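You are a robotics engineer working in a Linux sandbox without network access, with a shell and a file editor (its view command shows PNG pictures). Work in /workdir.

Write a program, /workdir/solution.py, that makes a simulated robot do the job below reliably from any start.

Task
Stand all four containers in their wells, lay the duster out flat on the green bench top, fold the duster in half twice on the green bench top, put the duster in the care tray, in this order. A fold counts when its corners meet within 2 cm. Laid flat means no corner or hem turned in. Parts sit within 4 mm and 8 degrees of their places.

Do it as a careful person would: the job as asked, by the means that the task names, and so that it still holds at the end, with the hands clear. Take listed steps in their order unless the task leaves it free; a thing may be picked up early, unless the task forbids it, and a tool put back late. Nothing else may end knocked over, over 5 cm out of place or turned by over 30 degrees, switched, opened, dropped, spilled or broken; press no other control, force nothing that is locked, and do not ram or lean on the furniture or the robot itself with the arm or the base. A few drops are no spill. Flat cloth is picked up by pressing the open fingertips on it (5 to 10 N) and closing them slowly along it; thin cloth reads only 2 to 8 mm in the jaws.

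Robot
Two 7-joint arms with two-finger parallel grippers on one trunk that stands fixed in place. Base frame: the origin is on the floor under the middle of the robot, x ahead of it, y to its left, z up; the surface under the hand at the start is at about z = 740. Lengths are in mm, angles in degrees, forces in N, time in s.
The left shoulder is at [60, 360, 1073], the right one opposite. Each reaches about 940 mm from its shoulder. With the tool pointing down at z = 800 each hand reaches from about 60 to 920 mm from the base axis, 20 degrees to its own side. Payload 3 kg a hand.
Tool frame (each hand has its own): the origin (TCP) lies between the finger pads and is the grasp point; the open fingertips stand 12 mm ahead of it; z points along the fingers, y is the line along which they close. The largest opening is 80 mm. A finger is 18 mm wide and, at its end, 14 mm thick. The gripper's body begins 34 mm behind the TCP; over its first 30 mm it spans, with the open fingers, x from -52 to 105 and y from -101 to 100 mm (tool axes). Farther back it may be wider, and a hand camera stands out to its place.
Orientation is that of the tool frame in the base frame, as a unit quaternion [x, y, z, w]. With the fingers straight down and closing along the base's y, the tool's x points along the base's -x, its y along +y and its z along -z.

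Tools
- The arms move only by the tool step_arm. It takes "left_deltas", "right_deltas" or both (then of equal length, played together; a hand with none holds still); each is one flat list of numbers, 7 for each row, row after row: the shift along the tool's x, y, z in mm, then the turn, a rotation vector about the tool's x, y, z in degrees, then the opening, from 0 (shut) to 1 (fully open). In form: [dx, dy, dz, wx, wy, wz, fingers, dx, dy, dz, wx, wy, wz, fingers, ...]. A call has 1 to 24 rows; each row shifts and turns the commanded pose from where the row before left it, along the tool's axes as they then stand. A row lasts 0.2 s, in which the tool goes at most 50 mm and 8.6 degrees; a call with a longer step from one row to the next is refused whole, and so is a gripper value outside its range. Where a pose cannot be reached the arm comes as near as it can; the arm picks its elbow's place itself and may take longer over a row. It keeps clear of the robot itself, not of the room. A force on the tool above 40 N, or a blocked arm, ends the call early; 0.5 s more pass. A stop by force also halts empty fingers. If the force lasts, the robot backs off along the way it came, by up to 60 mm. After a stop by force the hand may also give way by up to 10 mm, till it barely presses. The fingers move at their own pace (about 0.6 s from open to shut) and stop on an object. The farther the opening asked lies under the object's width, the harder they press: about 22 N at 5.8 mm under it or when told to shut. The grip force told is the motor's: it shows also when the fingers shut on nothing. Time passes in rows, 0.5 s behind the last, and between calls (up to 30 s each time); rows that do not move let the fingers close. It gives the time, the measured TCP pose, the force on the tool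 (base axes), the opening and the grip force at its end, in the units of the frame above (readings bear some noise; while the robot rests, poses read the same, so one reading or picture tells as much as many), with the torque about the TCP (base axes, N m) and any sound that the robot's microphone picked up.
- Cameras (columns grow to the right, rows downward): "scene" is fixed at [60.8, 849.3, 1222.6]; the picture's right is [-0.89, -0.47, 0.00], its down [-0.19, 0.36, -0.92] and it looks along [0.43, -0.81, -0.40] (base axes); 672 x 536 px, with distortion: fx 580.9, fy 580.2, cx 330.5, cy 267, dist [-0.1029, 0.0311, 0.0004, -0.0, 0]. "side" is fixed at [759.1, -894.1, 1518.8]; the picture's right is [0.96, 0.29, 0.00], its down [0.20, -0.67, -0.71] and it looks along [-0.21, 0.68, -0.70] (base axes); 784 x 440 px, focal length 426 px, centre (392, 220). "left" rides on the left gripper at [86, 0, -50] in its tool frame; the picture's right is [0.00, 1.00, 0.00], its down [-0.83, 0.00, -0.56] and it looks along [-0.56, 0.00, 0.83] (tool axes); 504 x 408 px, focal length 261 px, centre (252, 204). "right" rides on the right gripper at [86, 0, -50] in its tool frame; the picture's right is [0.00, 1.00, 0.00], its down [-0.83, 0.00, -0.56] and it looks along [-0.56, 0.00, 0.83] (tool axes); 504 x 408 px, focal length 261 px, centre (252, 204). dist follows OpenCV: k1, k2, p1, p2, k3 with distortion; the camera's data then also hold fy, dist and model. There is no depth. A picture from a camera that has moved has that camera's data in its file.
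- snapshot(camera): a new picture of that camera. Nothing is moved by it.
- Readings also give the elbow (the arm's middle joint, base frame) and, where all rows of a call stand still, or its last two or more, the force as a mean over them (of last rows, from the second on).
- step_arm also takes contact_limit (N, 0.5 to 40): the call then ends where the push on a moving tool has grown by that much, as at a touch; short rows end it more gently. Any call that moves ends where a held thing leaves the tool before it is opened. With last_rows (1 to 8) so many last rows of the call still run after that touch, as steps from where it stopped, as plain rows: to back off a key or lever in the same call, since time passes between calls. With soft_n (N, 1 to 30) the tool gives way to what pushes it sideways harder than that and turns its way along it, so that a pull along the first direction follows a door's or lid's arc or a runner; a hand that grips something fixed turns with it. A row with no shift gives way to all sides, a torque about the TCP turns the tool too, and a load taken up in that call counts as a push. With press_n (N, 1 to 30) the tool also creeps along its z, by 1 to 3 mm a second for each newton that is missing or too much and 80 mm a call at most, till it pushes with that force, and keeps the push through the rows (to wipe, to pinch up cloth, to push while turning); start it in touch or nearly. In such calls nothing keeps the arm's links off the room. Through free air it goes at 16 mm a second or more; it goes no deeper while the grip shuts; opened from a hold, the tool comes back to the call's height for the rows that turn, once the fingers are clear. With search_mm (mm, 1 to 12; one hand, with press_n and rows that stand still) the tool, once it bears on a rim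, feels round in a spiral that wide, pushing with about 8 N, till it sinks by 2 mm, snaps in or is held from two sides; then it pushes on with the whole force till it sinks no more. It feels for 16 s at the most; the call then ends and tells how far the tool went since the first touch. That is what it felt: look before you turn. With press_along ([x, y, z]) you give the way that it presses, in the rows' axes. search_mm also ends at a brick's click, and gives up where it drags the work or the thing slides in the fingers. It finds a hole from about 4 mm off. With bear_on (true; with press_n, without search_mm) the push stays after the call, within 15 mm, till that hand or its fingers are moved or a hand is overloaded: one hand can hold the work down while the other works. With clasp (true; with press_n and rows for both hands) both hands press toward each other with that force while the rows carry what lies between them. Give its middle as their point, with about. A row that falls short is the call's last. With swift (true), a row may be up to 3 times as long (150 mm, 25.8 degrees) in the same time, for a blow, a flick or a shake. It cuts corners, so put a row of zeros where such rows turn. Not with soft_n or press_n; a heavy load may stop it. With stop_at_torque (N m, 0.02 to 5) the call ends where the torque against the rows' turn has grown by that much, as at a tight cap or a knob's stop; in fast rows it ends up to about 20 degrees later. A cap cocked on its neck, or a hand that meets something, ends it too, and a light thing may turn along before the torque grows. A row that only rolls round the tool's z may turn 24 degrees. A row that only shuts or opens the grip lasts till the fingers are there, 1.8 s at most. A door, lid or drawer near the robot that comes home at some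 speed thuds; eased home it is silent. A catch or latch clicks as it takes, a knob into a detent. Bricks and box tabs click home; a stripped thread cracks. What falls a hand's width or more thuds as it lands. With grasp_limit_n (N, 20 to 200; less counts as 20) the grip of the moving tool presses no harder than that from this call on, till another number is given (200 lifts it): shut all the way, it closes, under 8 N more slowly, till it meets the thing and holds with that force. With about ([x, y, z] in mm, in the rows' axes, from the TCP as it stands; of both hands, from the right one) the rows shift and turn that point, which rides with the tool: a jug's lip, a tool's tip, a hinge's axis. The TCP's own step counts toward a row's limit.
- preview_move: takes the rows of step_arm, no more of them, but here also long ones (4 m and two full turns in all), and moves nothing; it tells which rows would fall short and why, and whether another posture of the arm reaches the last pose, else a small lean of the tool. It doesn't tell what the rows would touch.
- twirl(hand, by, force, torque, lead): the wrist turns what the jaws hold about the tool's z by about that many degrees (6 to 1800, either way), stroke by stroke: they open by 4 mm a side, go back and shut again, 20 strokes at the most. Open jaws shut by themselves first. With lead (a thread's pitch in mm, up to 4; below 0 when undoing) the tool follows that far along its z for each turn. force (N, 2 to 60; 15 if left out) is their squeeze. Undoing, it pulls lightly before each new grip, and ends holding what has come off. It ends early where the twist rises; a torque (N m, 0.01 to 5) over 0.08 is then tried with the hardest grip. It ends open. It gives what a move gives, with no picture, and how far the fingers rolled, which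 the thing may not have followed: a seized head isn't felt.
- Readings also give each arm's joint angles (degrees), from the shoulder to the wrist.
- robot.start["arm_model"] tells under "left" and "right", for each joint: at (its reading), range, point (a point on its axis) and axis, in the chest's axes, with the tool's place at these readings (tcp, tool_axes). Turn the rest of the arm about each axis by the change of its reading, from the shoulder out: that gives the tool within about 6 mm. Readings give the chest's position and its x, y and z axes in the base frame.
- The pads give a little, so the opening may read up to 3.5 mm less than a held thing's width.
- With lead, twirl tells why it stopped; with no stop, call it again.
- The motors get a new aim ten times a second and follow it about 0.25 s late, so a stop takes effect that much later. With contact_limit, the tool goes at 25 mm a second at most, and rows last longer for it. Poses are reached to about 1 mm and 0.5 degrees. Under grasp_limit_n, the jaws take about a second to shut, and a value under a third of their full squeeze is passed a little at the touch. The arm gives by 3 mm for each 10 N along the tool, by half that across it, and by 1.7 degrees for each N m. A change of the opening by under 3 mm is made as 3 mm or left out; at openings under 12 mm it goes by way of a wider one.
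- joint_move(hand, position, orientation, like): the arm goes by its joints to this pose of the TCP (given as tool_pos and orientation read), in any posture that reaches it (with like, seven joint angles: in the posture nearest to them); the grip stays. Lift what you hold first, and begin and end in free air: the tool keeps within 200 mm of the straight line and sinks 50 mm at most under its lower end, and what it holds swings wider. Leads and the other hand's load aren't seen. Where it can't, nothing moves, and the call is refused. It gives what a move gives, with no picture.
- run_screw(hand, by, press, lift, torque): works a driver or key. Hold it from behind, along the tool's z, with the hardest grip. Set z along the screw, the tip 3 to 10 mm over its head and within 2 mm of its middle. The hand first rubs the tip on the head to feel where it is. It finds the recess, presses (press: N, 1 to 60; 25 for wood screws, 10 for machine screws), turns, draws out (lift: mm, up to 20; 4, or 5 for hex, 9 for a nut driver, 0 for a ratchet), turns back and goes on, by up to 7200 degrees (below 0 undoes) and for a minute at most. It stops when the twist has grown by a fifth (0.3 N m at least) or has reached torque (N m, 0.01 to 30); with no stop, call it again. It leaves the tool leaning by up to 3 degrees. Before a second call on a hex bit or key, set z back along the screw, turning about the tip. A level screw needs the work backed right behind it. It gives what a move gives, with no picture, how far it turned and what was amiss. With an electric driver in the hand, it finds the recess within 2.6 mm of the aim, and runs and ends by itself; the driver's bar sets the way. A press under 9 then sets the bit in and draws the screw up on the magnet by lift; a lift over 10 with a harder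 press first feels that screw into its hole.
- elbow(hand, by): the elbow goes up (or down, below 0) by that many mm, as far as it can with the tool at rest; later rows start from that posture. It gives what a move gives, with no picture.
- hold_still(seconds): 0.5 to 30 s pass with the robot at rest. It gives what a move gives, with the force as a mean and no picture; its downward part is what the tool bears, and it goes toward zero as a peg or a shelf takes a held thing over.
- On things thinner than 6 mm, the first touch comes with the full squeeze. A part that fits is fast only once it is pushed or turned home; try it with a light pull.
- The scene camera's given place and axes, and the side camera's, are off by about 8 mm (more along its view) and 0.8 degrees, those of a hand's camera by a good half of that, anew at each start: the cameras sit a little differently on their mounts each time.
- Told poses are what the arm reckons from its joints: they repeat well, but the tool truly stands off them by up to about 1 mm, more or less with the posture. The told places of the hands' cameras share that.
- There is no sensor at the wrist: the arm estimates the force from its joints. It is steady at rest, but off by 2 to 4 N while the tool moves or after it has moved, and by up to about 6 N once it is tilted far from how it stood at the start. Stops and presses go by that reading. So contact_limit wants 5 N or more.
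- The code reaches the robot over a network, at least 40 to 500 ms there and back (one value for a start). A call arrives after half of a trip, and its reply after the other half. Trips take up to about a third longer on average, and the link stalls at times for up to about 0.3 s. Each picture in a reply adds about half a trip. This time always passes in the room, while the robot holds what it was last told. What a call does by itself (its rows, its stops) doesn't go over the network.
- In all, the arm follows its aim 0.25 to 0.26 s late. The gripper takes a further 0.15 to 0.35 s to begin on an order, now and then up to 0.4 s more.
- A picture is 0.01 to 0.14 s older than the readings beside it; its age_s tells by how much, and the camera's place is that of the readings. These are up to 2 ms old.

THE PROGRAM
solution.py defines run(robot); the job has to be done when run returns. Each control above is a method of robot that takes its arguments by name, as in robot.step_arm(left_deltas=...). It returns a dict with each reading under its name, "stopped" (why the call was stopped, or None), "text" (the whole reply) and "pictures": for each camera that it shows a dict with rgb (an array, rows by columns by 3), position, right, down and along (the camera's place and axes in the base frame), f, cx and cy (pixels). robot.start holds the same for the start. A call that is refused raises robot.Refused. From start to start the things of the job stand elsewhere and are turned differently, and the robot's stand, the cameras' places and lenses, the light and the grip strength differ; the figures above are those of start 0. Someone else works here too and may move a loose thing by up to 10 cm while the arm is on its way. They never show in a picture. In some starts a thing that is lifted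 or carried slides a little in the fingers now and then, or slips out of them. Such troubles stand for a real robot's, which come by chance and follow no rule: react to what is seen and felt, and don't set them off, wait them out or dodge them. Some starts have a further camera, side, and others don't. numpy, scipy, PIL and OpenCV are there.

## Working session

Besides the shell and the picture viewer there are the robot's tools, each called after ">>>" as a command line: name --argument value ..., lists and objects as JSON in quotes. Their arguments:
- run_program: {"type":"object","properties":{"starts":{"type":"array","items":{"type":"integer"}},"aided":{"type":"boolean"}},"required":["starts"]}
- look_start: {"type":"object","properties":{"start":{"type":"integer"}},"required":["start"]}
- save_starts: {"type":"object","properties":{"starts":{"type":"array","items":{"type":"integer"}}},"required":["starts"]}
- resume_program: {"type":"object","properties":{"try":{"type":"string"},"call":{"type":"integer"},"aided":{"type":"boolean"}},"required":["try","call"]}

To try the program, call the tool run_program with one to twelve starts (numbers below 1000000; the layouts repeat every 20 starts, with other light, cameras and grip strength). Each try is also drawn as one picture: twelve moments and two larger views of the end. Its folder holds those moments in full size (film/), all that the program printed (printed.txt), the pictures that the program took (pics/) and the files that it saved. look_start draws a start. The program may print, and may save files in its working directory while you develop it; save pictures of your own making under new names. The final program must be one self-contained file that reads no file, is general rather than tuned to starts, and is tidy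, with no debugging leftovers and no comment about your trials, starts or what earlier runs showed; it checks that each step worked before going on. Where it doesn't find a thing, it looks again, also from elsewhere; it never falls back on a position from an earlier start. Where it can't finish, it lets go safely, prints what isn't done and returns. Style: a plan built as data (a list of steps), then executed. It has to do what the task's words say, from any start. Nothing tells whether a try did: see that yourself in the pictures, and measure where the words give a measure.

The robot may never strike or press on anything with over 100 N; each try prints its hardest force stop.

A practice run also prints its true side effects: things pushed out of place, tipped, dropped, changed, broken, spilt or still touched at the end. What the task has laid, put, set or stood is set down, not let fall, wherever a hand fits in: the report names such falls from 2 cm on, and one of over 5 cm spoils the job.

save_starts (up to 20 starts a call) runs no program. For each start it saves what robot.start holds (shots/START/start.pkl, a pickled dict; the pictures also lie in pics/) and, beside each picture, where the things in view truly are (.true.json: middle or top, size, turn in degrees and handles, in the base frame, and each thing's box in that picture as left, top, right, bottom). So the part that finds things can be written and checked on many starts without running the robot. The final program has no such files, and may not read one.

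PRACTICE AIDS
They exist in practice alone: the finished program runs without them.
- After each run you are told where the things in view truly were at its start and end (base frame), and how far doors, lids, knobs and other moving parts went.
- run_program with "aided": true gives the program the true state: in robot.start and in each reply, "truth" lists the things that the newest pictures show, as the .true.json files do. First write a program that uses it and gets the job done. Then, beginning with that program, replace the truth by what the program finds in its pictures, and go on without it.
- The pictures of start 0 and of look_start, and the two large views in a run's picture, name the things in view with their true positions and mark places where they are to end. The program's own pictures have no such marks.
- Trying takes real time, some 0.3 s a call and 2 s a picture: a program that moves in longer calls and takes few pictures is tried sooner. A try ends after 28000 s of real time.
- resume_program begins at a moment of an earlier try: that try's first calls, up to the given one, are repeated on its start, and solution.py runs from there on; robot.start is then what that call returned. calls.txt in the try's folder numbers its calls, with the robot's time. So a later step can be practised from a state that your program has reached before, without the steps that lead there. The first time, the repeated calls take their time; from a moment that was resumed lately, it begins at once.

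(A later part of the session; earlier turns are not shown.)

View /workdir/dev/m_scene_0.png

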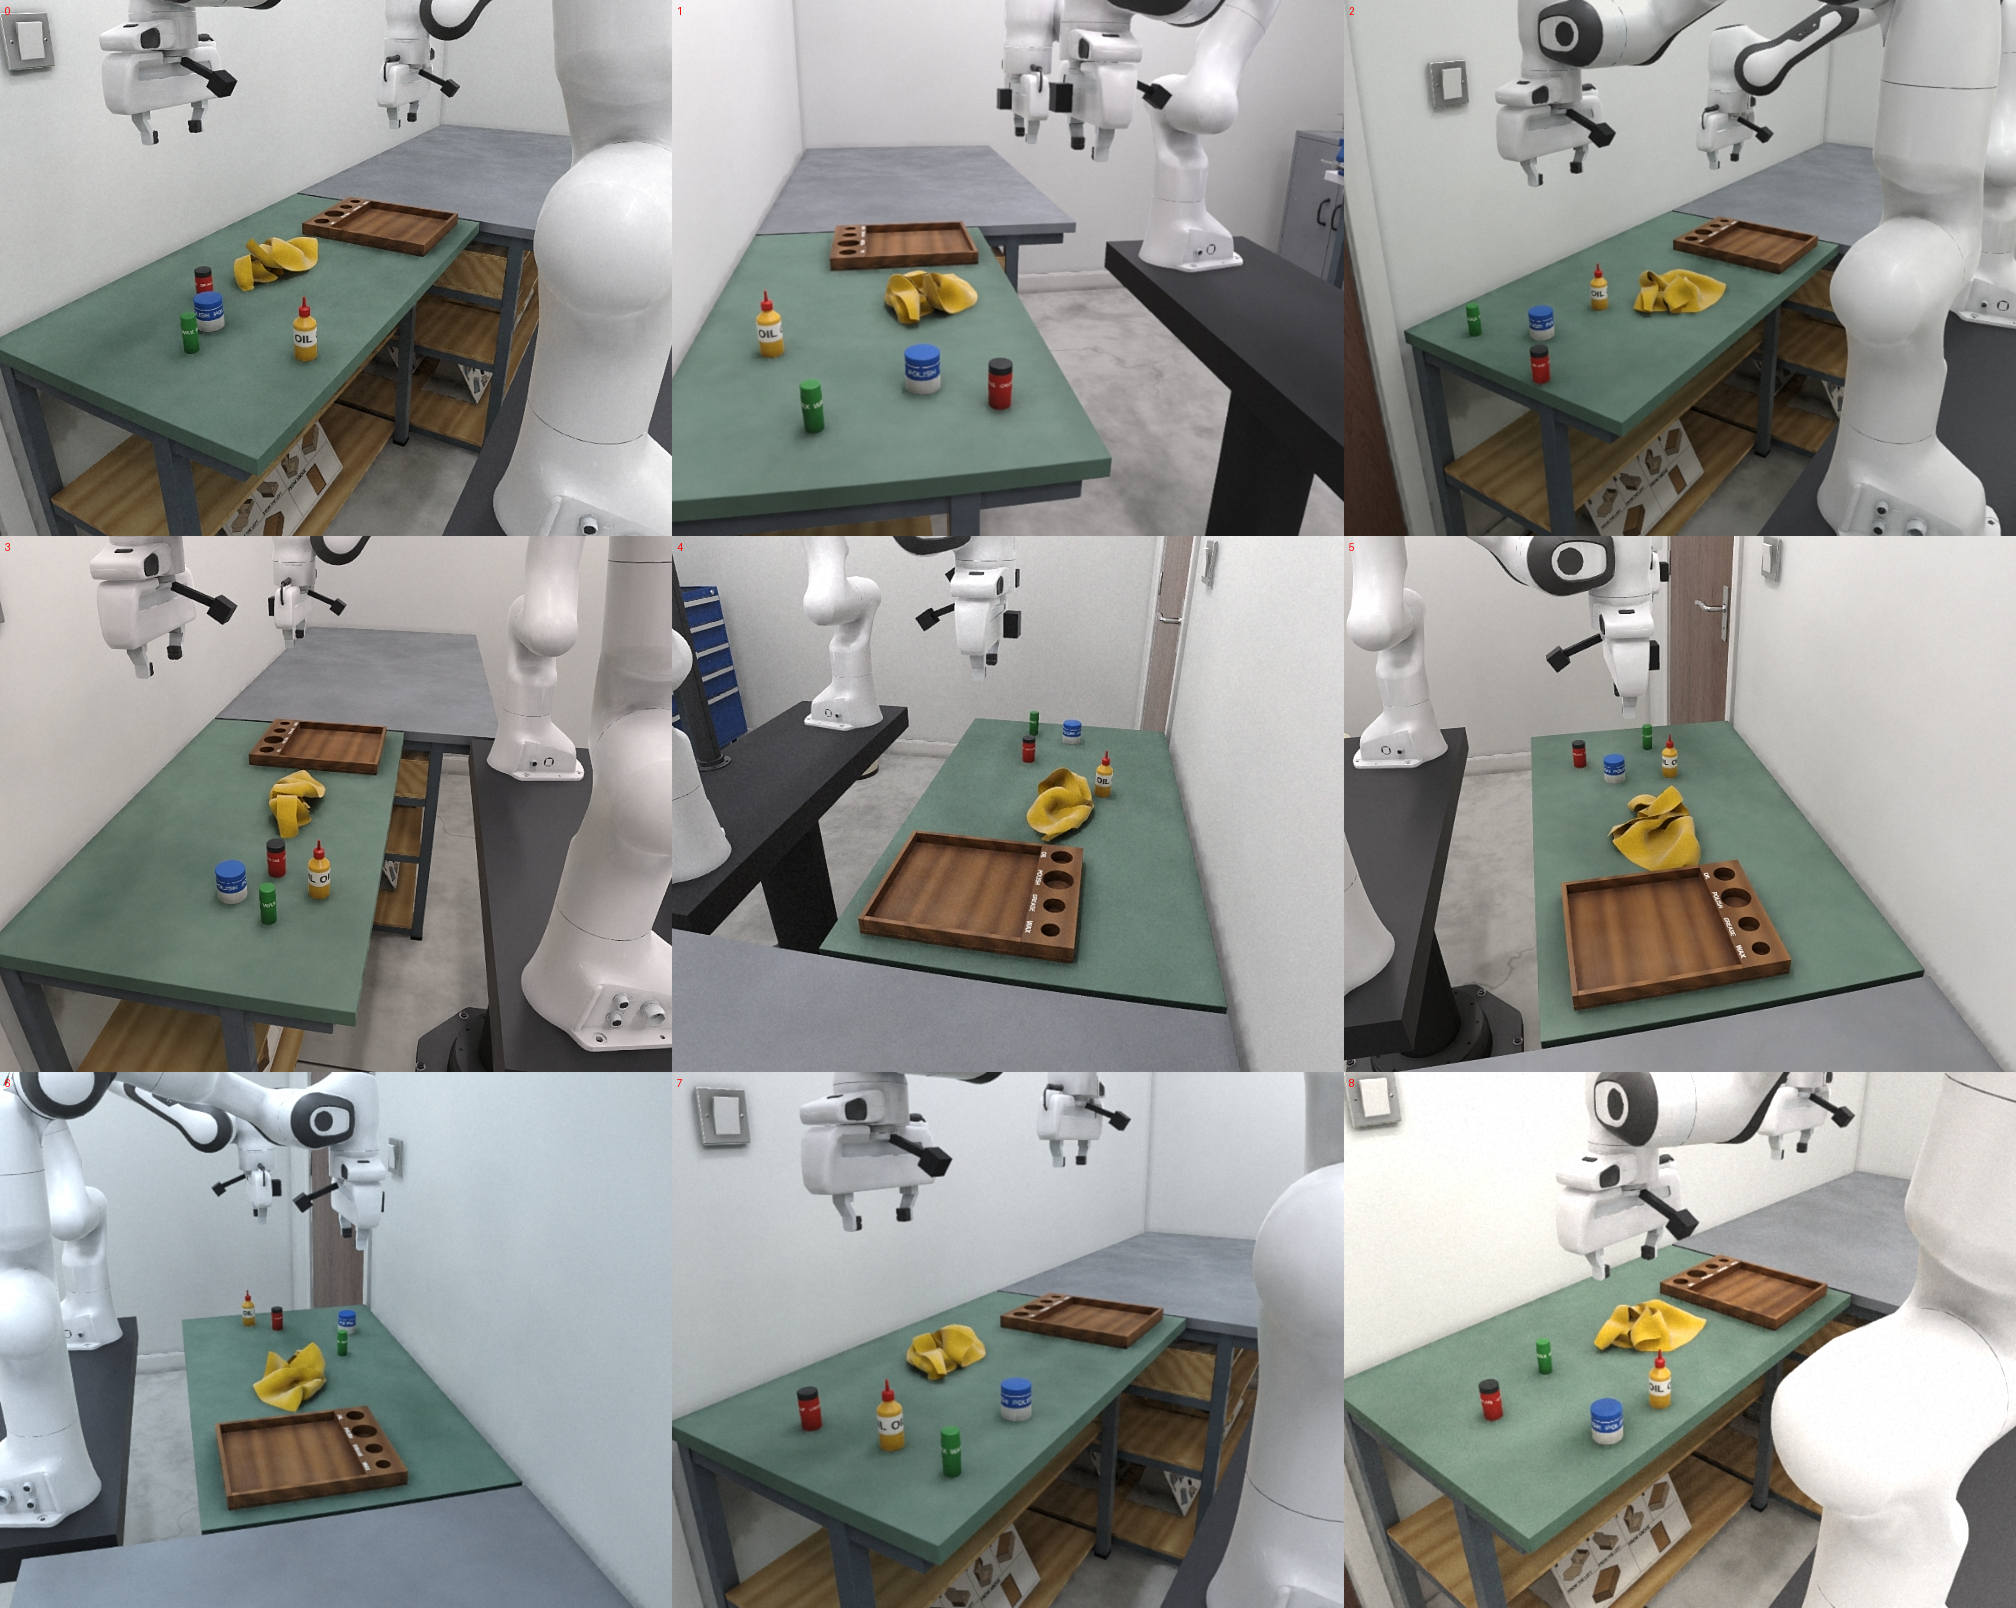

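View /workdir/dev/m_right_0.png

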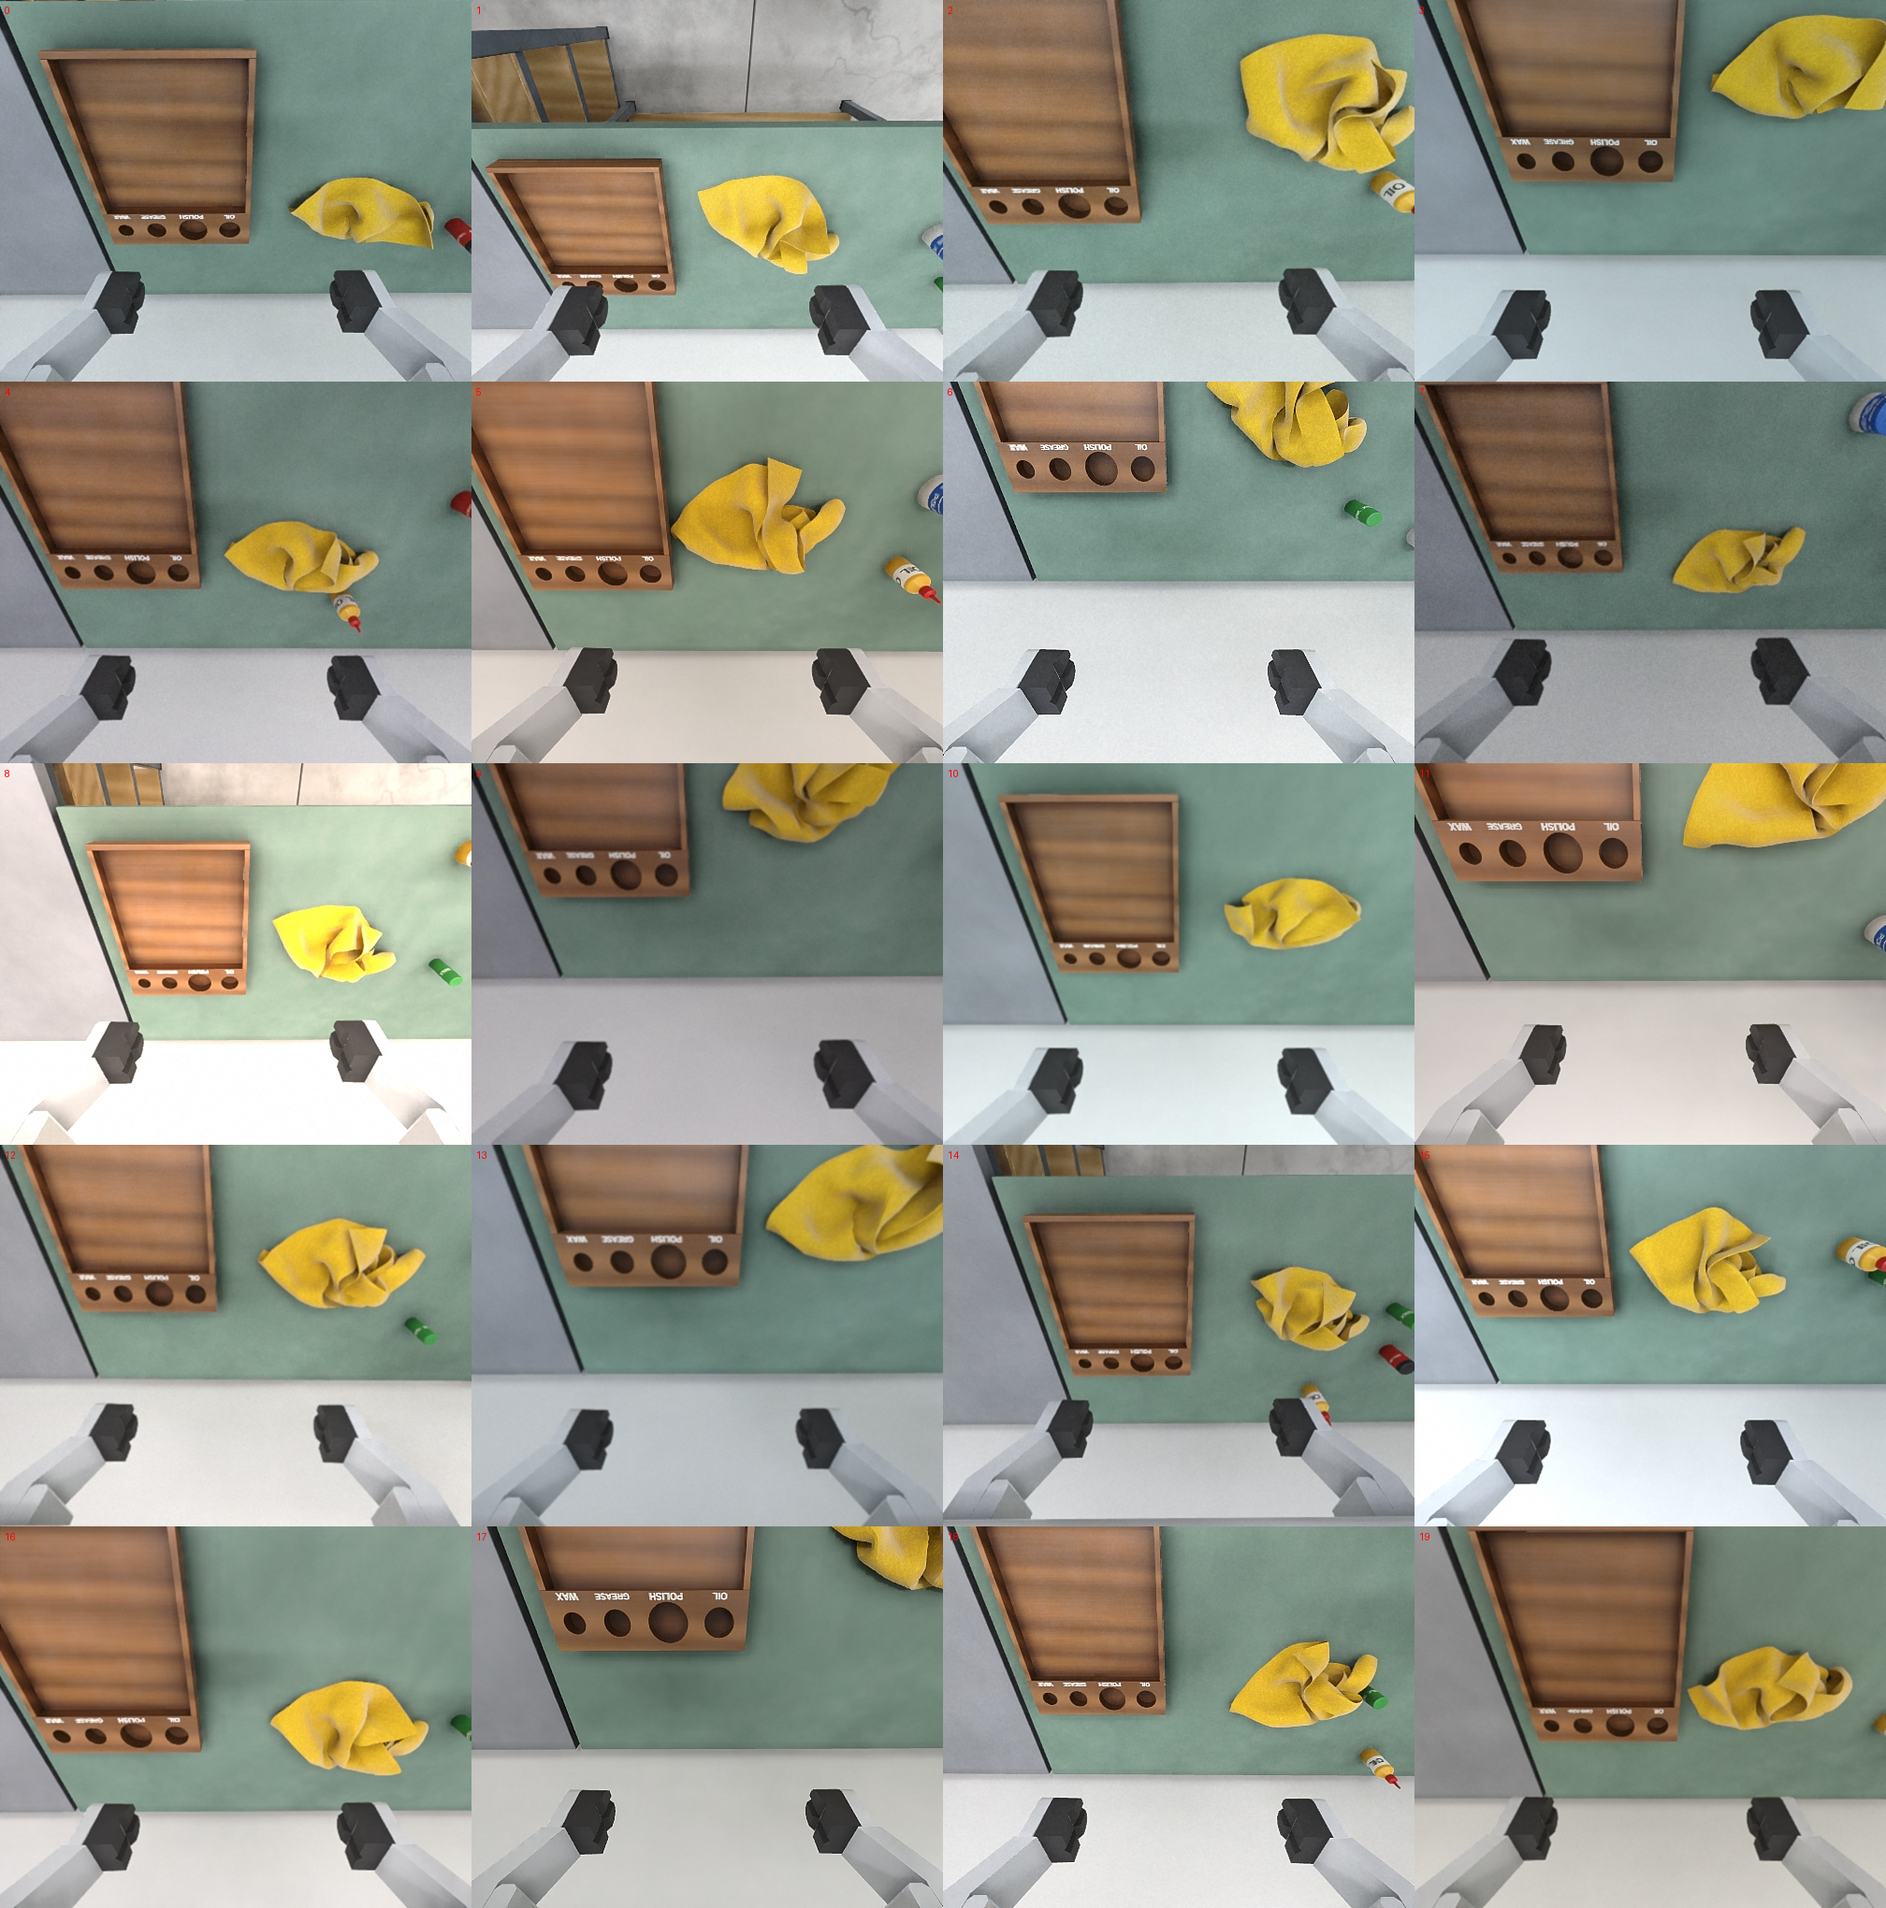

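```bash
cd /workdir; cat > solution.py <<'E'
import numpy as np, time, os
from scipy.spatial.transform import Rotation as Rot
def run(robot):
    print(os.getcwd(), [a for a in dir(robot) if not a.startswith('_')])
    print(robot.start.keys())
    t=time.time()
    r=robot.step_arm(right_deltas=[-30,0,0,0,0,0,1]*3)
    print(time.time()-t, r.keys(), r['pictures'].keys()); print(r['text']); print(r.get('truth'))
    t=time.time()
    r=robot.snapshot(camera='right')
    print(time.time()-t, r.keys(), r['pictures'].keys()); print(r['text'])
    t=time.time()
    r=robot.preview_move(right_deltas=[-300,0,200,0,0,0,1, -100,0,0,0,0,0,1])
    print(time.time()-t, r)
    t=time.time()
    r=robot.hold_still(seconds=2)
    print(time.time()-t, r)
    t=time.time()
    r=robot.step_arm(right_deltas=[0,0,3,0,0,0,1]*24, left_deltas=[0,0,3,0,0,0,1]*24)
    print(time.time()-t, r['pictures'].keys()); print(r['text'])
    t=time.time()
    r=robot.joint_move(hand='right',position=[560,-350,900],orientation=[0,1,0,0])
    print(time.time()-t, r['pictures'].keys()); print(r['text'])
    r=robot.snapshot(camera='right')
E
```

```text
(no output)
```

>>> run_program --starts '[0]' --aided true

```text
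start 0: the program ran to its end; ended at 14 s after 7 calls; force stops 0; side effects: none; picture: runs/002_start0/film.png
truly, at the start (base frame, mm): light oil bottle middle [456.0, 219.0, 790.0], turned 82.0 degrees; metal polish pot middle [644.0, 215.0, 766.0], turned 172.0 degrees; grease tub middle [714.0, 143.0, 770.0], turned -115.0 degrees; wax stick middle [619.0, 290.0, 771.0], turned -155.0 degrees; duster middle [683.0, -21.0, 762.0], its own corners [[680.0, -34.0, 741.0], [673.0, 83.0, 741.0], [684.0, 33.0, 828.0], [671.0, -164.0, 743.0]], 22% lying open; green bench top top [660.0, -35.0, 740.0], turned 90.0 degrees; care tray top [554.0, -350.0, 748.0], turned 90.0 degrees; care tray middle [585.0, -350.0, 754.0], turned -90.0 degrees; light switch rocker middle [934.0, 250.0, 1193.0], turned to 7.0 degrees (shut -7.0, open 7.0)
truly, at the end (base frame, mm): light oil bottle middle [456.0, 219.0, 790.0], turned 82.0 degrees; metal polish pot middle [644.0, 215.0, 766.0], turned 172.0 degrees; grease tub middle [714.0, 143.0, 770.0], turned -115.0 degrees; wax stick middle [619.0, 290.0, 771.0], turned -155.0 degrees; duster middle [683.0, -21.0, 762.0], its own corners [[680.0, -34.0, 741.0], [673.0, 83.0, 741.0], [684.0, 33.0, 828.0], [671.0, -164.0, 743.0]], 22% lying open; green bench top top [660.0, -35.0, 740.0], turned 90.0 degrees; care tray top [554.0, -350.0, 748.0], turned 90.0 degrees; care tray middle [585.0, -350.0, 754.0], turned -90.0 degrees; light switch rocker middle [934.0, 250.0, 1193.0], turned to 7.0 degrees (shut -7.0, open 7.0)
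truly, parts that move: light switch rocker turns from -7 (shut) to 7 (open) degrees: 7 at the start, 7 to 7 on the way, 7 at the end
_z': [740.0, 802.0]}, {'name': 'duster', 'centre': [683.0, -21.0, 762.0], 'corners': [[642.0, -141.0, 763.0], [671.0, -164.0, 743.0], [723.0, 42.0, 766.0], [673.0, 83.0, 741.0]], 'top_z': 828.0, 'own_corners': [[680.0, -34.0, 741.0], [673.0, 83.0, 741.0], [684.0, 33.0, 828.0], [671.0, -164.0, 743.0]], 'lies_open': 0.22}, {'name': 'green bench top', 'top': [660.0, -35.0, 740.0], 'size': [930.0, 520.0], 'yaw': 90.0}, {'name': 'care tray', 'top': [554.0, -350.0, 748.0], 'size': [222.0, 220.0], 'yaw': 90.0}, {'name': 'care tray', 'centre': [585.0, -350.0, 754.0], 'size': [240.0, 300.0, 28.0], 'yaw': -90.0, 'tilt': 0, 'foot_top_z': [740.0, 768.0]}, {'name': 'light switch rocker', 'centre': [934.0, 250.0, 1193.0], 'handles': [[934.0, 250.0, 1173.0]], 'moves': 'turns', 'axis': [0.0, -1.0, 0.0], 'pivot': [935.0, 250.0, 1193.0], 'now': 7.0, 'shut_open': [-7.0, 7.0]}], 'pictures': {}}
2.5154404640197754 dict_keys([])
clock: 10.8
left_tool_pos: [647.4, 246.6, 997.9]
left_orientation: [0.0, 1.0, 0.0, 0.0]
left_contact_force: [0.5, -0.5, -0.2]
left_ft_torque: [-0.04, -0.05, 0.13]
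left_grip_width: 80.1
left_gripper_force: 0.1
left_joint angles: [5.7, 12.9, 5.5, 112.9, -1.5, 54.2, 11.9]
left_elbow: [208.9, 337.0, 1363.1]
right_tool_pos: [590.4, -252.7, 949.6]
right_orientation: [0.0, 1.0, 0.0, -0.001]
right_contact_force: [1.1, -0.9, -0.1]
right_ft_torque: [-0.16, 0.09, 0.16]
right_grip_width: 80.1
right_gripper_force: 0.0
right_joint angles: [6.3, 8.2, 5.2, 127.6, -1.0, 44.4, 12.1]
right_elbow: [185.1, -339.1, 1374.0]
left joints allow a turn about the tool's z of: [250.0, -110.0]
right joints allow a turn about the tool's z of: [110.0, -220.0]
chest position: [-0.1, 0.0, 1073.1]
chest axes: [[1.0, 0.0, 0.0], [0.0, 1.0, 0.0], [0.0, 0.0, 1.0]]
1.110567569732666 dict_keys([])
clock: 12.9
left_tool_pos: [647.3, 246.3, 998.3]
left_orientation: [0.0, 1.0, 0.0, 0.0]
left_contact_force: [1.1, -0.4, -0.8]
left_ft_torque: [-0.04, -0.01, 0.16]
left_grip_width: 80.1
left_gripper_force: 0.2
left_joint angles: [5.7, 12.9, 5.5, 113.0, -1.5, 54.3, 12.0]
left_elbow: [208.9, 337.0, 1363.1]
right_tool_pos: [560.2, -348.7, 900.3]
right_orientation: [0.0, 1.0, 0.0, -0.001]
right_contact_force: [0.6, -0.1, -1.0]
right_ft_torque: [-0.16, -0.1, -0.04]
right_grip_width: 80.1
right_gripper_force: 0.0
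right_joint angles: [0.3, 7.9, 1.0, 137.1, -0.2, 35.1, 1.5]
right_elbow: [185.0, -358.1, 1375.0]
chest position: [-0.1, 0.0, 1073.1]
chest axes: [[1.0, 0.0, 0.0], [0.0, 1.0, 0.0], [0.0, 0.0, 1.0]]
```

```bash
cd /workdir; ls
```

```text
dev
pics
runs
shots
solution.py
start0
```

```bash
cd /workdir; ls -R runs | head -50; cut -c1-600 runs/002_start0/printed.txt | grep -v '^left_\|^right_\|^chest'; cat runs/002_start0/calls.txt
```

```text
runs:
002_start0

runs/002_start0:
calls.txt
film
film.png
pics
printed.txt
solution.py

runs/002_start0/film:
00_0s.png
01_0s.png
02_5s.png
03_5s.png
04_5s.png
05_5s.png
06_11s.png
07_11s.png
08_11s.png
09_11s.png
10_14s.png
11_14s.png

runs/002_start0/pics:
000_left.json
000_left.png
000_right.json
000_right.png
000_scene.json
000_scene.png
000_side.json
000_side.png
002_right.json
002_right.png
009_right.json
009_right.png
/workdir/runs/002_start0 ['Refused', 'start']
dict_keys(['stopped', 'text', 'clock', 'left_tool_pos', 'left_orientation', 'left_contact_force', 'left_ft_torque', 'left_grip_width', 'left_gripper_force', 'left_joint angles', 'left_elbow', 'right_tool_pos', 'right_orientation', 'right_contact_force', 'right_ft_torque', 'right_grip_width', 'right_gripper_force', 'right_joint angles', 'right_elbow', 'chest position', 'chest axes', 'truth', 'pictures', 'arm_model'])
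0.584298849105835 dict_keys(['stopped', 'text', 'clock', 'left_tool_pos', 'left_orientation', 'left_contact_force', 'left_ft_torque', 'left_grip_width', 'left_gripper_force', 'left_joint angles', 'left_elbow', 'right_tool_pos', 'right_orientation', 'right_contact_force', 'right_ft_torque', 'right_grip_width', 'right_gripper_force', 'right_joint angles', 'right_elbow', "right joints allow a turn about the tool's z of", 'chest position', 'chest axes', 'truth', 'pictures']) dict_keys([])
clock: 1.4
right joints allow a turn about the tool's z of: [100.0, -220.0]
[{'name': 'light oil bottle', 'centre': [456.0, 219.0, 790.0], 'size': [33.0, 33.0, 100.0], 'yaw': 82.0, 'tilt': 0, 'foot_top_z': [740.0, 840.0]}, {'name': 'metal polish pot', 'centre': [644.0, 215.0, 766.0], 'size': [46.0, 46.0, 53.0], 'yaw': 172.0, 'tilt': 0, 'foot_top_z': [740.0, 793.0]}, {'name': 'grease tub', 'centre': [714.0, 143.0, 770.0], 'size': [30.0, 30.0, 60.0], 'yaw': -115.0, 'tilt': 0, 'foot_top_z': [740.0, 800.0]}, {'name': 'wax stick', 'centre': [619.0, 290.0, 771.0], 'size': [24.0, 24.0, 62.0], 'yaw': -155.0, 'tilt': 0, 'foot_top_z': [740.0, 802.0]}, {'name': 'duster', 'centre
0.5397000312805176 dict_keys(['stopped', 'text', 'taken', 'truth', 'pictures']) dict_keys(['right'])
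taken
0.4900836944580078 {'stopped': None, 'text': 'right hand would fall short: row 1, 2 (row 1: the arm is stretched; short by 35.0 mm and 0.0 degrees; no clear posture reaches the last pose from here)', 'right hand would fall short': 'row 1, 2 (row 1: the arm is stretched; short by 35.0 mm and 0.0 degrees; no clear posture reaches the last pose from here)', 'truth': [{'name': 'light oil bottle', 'centre': [456.0, 219.0, 790.0], 'size': [33.0, 33.0, 100.0], 'yaw': 82.0, 'tilt': 0, 'foot_top_z': [740.0, 840.0]}, {'name': 'metal polish pot', 'centre': [644.0, 215.0, 766.0], 'size': [46.0, 46.0, 53.0
0.930598258972168 {'stopped': None, 'text': 'clock: 5.1\nleft_tool_pos: [647.8, 247.2, 1070.3]\nleft_orientation: [0.0, 1.0, 0.0, 0.0]\nleft_contact_force: [-1.2, -1.8, -1.2]\nleft_mean force: [-1.2, -1.8, -1.1]\nleft_ft_torque: [0.05, -0.3, 0.08]\nleft_grip_width: 80.1\nleft_gripper_force: 0.1\nleft_joint angles: [5.6, 8.8, 5.6, 107.4, -0.9, 63.8, 11.6]\nleft_elbow: [188.2, 339.0, 1373.0]\nright_tool_pos: [590.2, -252.9, 1021.6]\nright_orientation: [-0.001, 1.0, 0.0, -0.001]\nright_contact_force: [0.6, -0.2, -0.7]\nright_mean force: [0.59, -0.21, -0.73]\nright_ft_torque: [-0.27, -0.04, -0.05]
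2.5154404640197754 dict_keys([])
clock: 10.8
left joints allow a turn about the tool's z of: [250.0, -110.0]
right joints allow a turn about the tool's z of: [110.0, -220.0]
1.110567569732666 dict_keys([])
clock: 12.9
1 1.4 s step_arm
2 1.8 s snapshot
3 2.3 s preview_move
4 5.1 s hold_still
5 10.8 s step_arm
6 12.9 s joint_move
7 13.3 s snapshot
```

```bash
cd /workdir; cat runs/002_start0/pics/009_right.json; python3 -c "
from PIL import Image
im=Image.open('runs/002_start0/pics/009_right.png'); im.resize((1008,816),Image.LANCZOS).save('dev/v.png')
import pickle
for s in range(20):
    d=pickle.load(open(f'shots/{s}/start.pkl','rb'))
    print(s,[(c,p['f'],p['rgb'].shape[:2],p['cx'],p['cy'],'dist' in p, p.get('model')) for c,p in d['pictures'].items()], d['pictures']['scene']['position'], d['pictures']['side']['position'])
"
```

```text
{"position": [474.2, -348.8, 950.6], "right": [-0.0007, 1.0, -0.0007], "down": [0.8277, 0.001, 0.5612], "along": [0.5612, -0.0002, -0.8277], "f": 261.3, "cx": 252.0, "cy": 204.0, "age_s": 0.021}0 [('scene', 580.9, (536, 672), 330.5, 267.0, True, 'radial'), ('right', 261.3, (408, 504), 252.0, 204.0, False, None), ('left', 261.3, (408, 504), 252.0, 204.0, False, None), ('side', 425.6, (440, 784), 392.0, 220.0, False, None)] [  60.8  849.3 1222.6] [ 759.1 -894.1 1518.8]
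1 [('scene', 632.2, (536, 672), 330.5, 267.0, True, 'radial'), ('right', 261.3, (408, 504), 252.0, 204.0, False, None), ('left', 261.3, (408, 504), 252.0, 204.0, False, None), ('side', 396.1, (440, 784), 392.0, 220.0, False, None)] [ 687.3  832.1 1171.8] [ 802.8 -942.5 1634.7]
2 [('scene', 654.3, (536, 672), 330.5, 267.0, True, 'radial'), ('right', 261.3, (408, 504), 252.0, 204.0, False, None), ('left', 261.3, (408, 504), 252.0, 204.0, False, None), ('side', 368.3, (440, 784), 392.0, 220.0, False, None)] [ -60.4 1029.1 1323.1] [ 816.9 -798.7 1661.5]
3 [('scene', 562.0, (536, 672), 330.5, 267.0, True, 'radial'), ('right', 261.3, (408, 504), 252.0, 204.0, False, None), ('left', 261.3, (408, 504), 252.0, 204.0, False, None), ('side', 506.2, (440, 784), 392.0, 220.0, False, None)] [ 284.6  917.3 1305.4] [ 320.3 -832.5 1585.7]
4 [('scene', 524.7, (536, 672), 330.5, 267.0, True, 'radial'), ('right', 261.3, (408, 504), 252.0, 204.0, False, None), ('left', 261.3, (408, 504), 252.0, 204.0, False, None), ('side', 568.8, (440, 784), 392.0, 220.0, False, None)] [  739.3 -1002.   1265.8] [ 730.   744.4 1598.1]
5 [('scene', 574.3, (536, 672), 330.5, 267.0, True, 'radial'), ('right', 261.3, (408, 504), 252.0, 204.0, False, None), ('left', 261.3, (408, 504), 252.0, 204.0, False, None), ('side', 486.2, (440, 784), 392.0, 220.0, False, None)] [  401.9 -1034.8  1345. ] [ 168.4  682.6 1538.2]
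6 [('scene', 654.3, (536, 672), 330.5, 267.0, True, 'radial'), ('right', 261.3, (408, 504), 252.0, 204.0, False, None), ('left', 261.3, (408, 504), 252.0, 204.0, False, None), ('side', 563.8, (440, 784), 392.0, 220.0, False, None)] [  288.4 -1322.5  1378.1] [ 102.1 -756.  1545.3]
7 [('scene', 578.8, (536, 672), 330.5, 267.0, True, 'radial'), ('right', 261.3, (408, 504), 252.0, 204.0, False, None), ('left', 261.3, (408, 504), 252.0, 204.0, False, None), ('side', 449.4, (440, 784), 392.0, 220.0, False, None)] [  68.8  818.6 1127.5] [ 659.5 -923.4 1453.2]
8 [('scene', 599.2, (536, 672), 330.5, 267.0, True, 'radial'), ('right', 261.3, (408, 504), 252.0, 204.0, False, None), ('left', 261.3, (408, 504), 252.0, 204.0, False, None), ('side', 394.6, (440, 784), 392.0, 220.0, False, None)] [ -12.5  742.2 1291. ] [ 818.6 -714.6 1719. ]
9 [('scene', 537.1, (536, 672), 330.5, 267.0, True, 'radial'), ('right', 261.3, (408, 504), 252.0, 204.0, False, None), ('left', 261.3, (408, 504), 252.0, 204.0, False, None), ('side', 604.4, (440, 784), 392.0, 220.0, False, None)] [ 373.6  856.6 1307.8] [ 168.8 -705.7 1656.7]
10 [('scene', 611.6, (536, 672), 330.5, 267.0, True, 'radial'), ('right', 261.3, (408, 504), 252.0, 204.0, False, None), ('left', 261.3, (408, 504), 252.0, 204.0, False, None), ('side', 466.9, (440, 784), 392.0, 220.0, False, None)] [  20.9  773.5 1129.4] [ 794.   629.5 1743. ]
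11 [('scene', 582.7, (536, 672), 330.5, 267.0, True, 'radial'), ('right', 261.3, (408, 504), 252.0, 204.0, False, None), ('left', 261.3, (408, 504), 252.0, 204.0, False, None), ('side', 604.4, (440, 784), 392.0, 220.0, False, None)] [ 156.5  891.2 1158.8] [  236.1 -1272.2  1630.3]
12 [('scene', 538.9, (536, 672), 330.5, 267.0, True, 'radial'), ('right', 261.3, (408, 504), 252.0, 204.0, False, None), ('left', 261.3, (408, 504), 252.0, 204.0, False, None), ('side', 552.5, (440, 784), 392.0, 220.0, False, None)] [ 177.8  832.7 1263. ] [ 109.4 -838.4 1510. ]
13 [('scene', 557.2, (536, 672), 330.5, 267.0, True, 'radial'), ('right', 261.3, (408, 504), 252.0, 204.0, False, None), ('left', 261.3, (408, 504), 252.0, 204.0, False, None), ('side', 604.4, (440, 784), 392.0, 220.0, False, None)] [  402.9 -1150.2  1205.5] [  153.9 -1208.7  1780.2]
14 [('scene', 571.1, (536, 672), 330.5, 267.0, True, 'radial'), ('right', 261.3, (408, 504), 252.0, 204.0, False, None), ('left', 261.3, (408, 504), 252.0, 204.0, False, None), ('side', 604.4, (440, 784), 392.0, 220.0, False, None)] [ 227.  -977.1 1094.7] [ 522.1 -982.5 1934. ]
15 [('scene', 629.3, (536, 672), 330.5, 267.0, True, 'radial'), ('right', 261.3, (408, 504), 252.0, 204.0, False, None), ('left', 261.3, (408, 504), 252.0, 204.0, False, None), ('side', 604.4, (440, 784), 392.0, 220.0, False, None)] [ 549.3  970.2 1249.5] [  -97.1 -1014.9  1774. ]
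16 [('scene', 624.3, (536, 672), 330.5, 267.0, True, 'radial'), ('right', 261.3, (408, 504), 252.0, 204.0, False, None), ('left', 261.3, (408, 504), 252.0, 204.0, False, None), ('side', 604.4, (440, 784), 392.0, 220.0, False, None)] [ 509.9  908.1 1246.1] [ -34.5 -753.1 1488.2]
17 [('scene', 567.1, (536, 672), 330.5, 267.0, True, 'radial'), ('right', 261.3, (408, 504), 252.0, 204.0, False, None), ('left', 261.3, (408, 504), 252.0, 204.0, False, None), ('side', 528.6, (440, 784), 392.0, 220.0, False, None)] [ 347.7 -990.4 1330. ] [ 688.   809.1 1514. ]
18 [('scene', 654.3, (536, 672), 330.5, 267.0, True, 'radial'), ('right', 261.3, (408, 504), 252.0, 204.0, False, None), ('left', 261.3, (408, 504), 252.0, 204.0, False, None), ('side', 598.6, (440, 784), 392.0, 220.0, False, None)] [  -33.9 -1373.7  1380.2] [  726.6 -1329.6  1676.4]
19 [('scene', 476.0, (536, 672), 330.5, 267.0, True, 'radial'), ('right', 261.3, (408, 504), 252.0, 204.0, False, None), ('left', 261.3, (408, 504), 252.0, 204.0, False, None), ('side', 604.4, (440, 784), 392.0, 220.0, False, None)] [ -58.1 -851.  1394.4] [ 680.3 1056.8 1959.8]
```

View /workdir/dev/v.png

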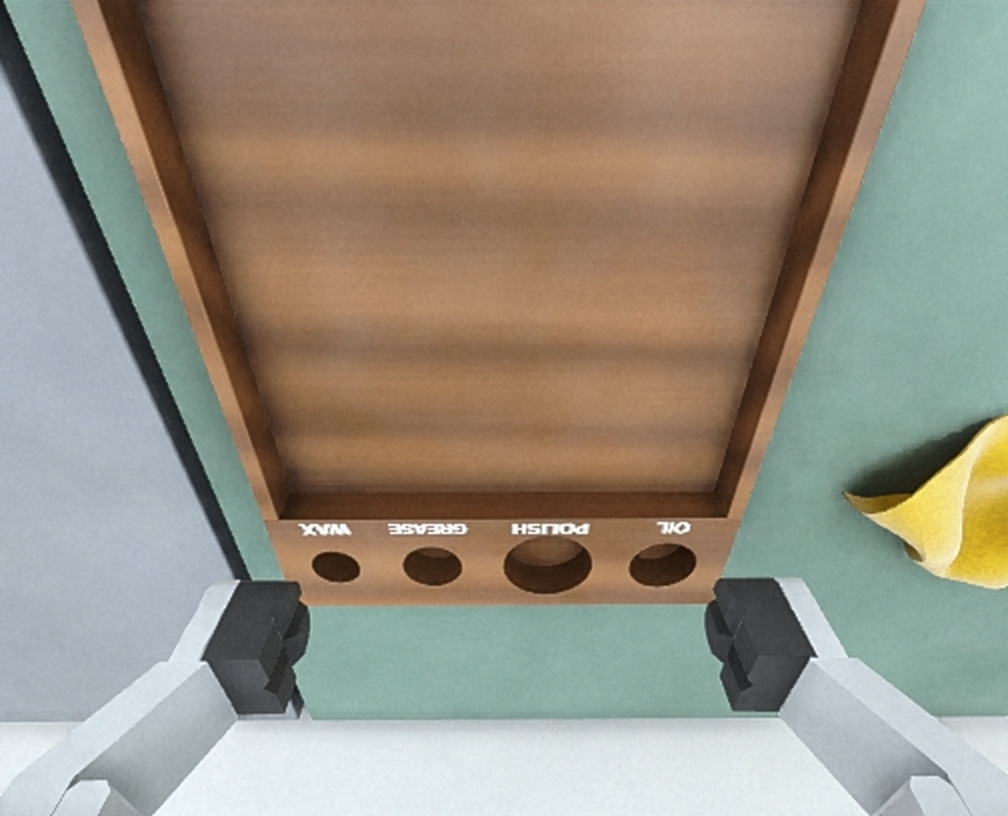

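```bash
cd /workdir; cat > dev/geo.py <<'E'
import numpy as np, cv2, json, pickle
from PIL import Image
def load(path):
    d=json.load(open(path.replace('.png','.json')))
    for k in('position','right','down','along','dist'):
        if k in d: d[k]=np.array(d[k],float)
    d['rgb']=np.array(Image.open(path).convert('RGB'))
    return d
def project(p,X):
    X=np.asarray(X,float)-p['position']
    z=X@p['along']; x=X@p['right']/z; y=X@p['down']/z
    if 'dist' in p:
        k1,k2,p1,p2,k3=p['dist']; r=x*x+y*y; s=1+r*(k1+r*(k2+r*k3))
        x,y=x*s+2*p1*x*y+p2*(r+2*x*x), y*s+p1*(r+2*y*y)+2*p2*x*y
    return np.stack([p['cx']+p['f']*x,p['cy']+p.get('fy',p['f'])*y],-1)
def rect(p,x0,x1,y0,y1,z,res=1.0):
    xs=np.arange(x1,x0,-res); ys=np.arange(y1,y0,-res)
    X,Y=np.meshgrid(xs,ys,indexing='ij')
    uv=project(p,np.stack([X,Y,np.full_like(X,z)],-1)).astype(np.float32)
    return cv2.remap(p['rgb'],uv[...,0]-.5,uv[...,1]-.5,cv2.INTER_CUBIC)
E
cat > dev/t1.py <<'E'
from geo import *
rows=[]
for s in [3,11,13,17,6,9]:
    d=pickle.load(open(f'../shots/{s}/start.pkl','rb'))
    t=[a for a in json.load(open(f'../shots/{s}/pics/000_right.true.json'))['things'] if a['name']=='care tray' and 'centre' in a][0]['centre']
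    im=rect(d['pictures']['right'],t[0]+60,t[0]+160,t[1]-130,t[1]+130,768,0.25)
    g=cv2.GaussianBlur(im[...,0].astype(np.float32),(0,0),1)
    rows.append(im)
M=np.vstack([np.hstack(rows[i:i+2]) for i in range(0,6,2)])
Image.fromarray(M).resize((M.shape[1]*3//4,M.shape[0]*3//4)).save('v.png')
E
cd dev; python3 t1.py
```

```text
(no output)
```

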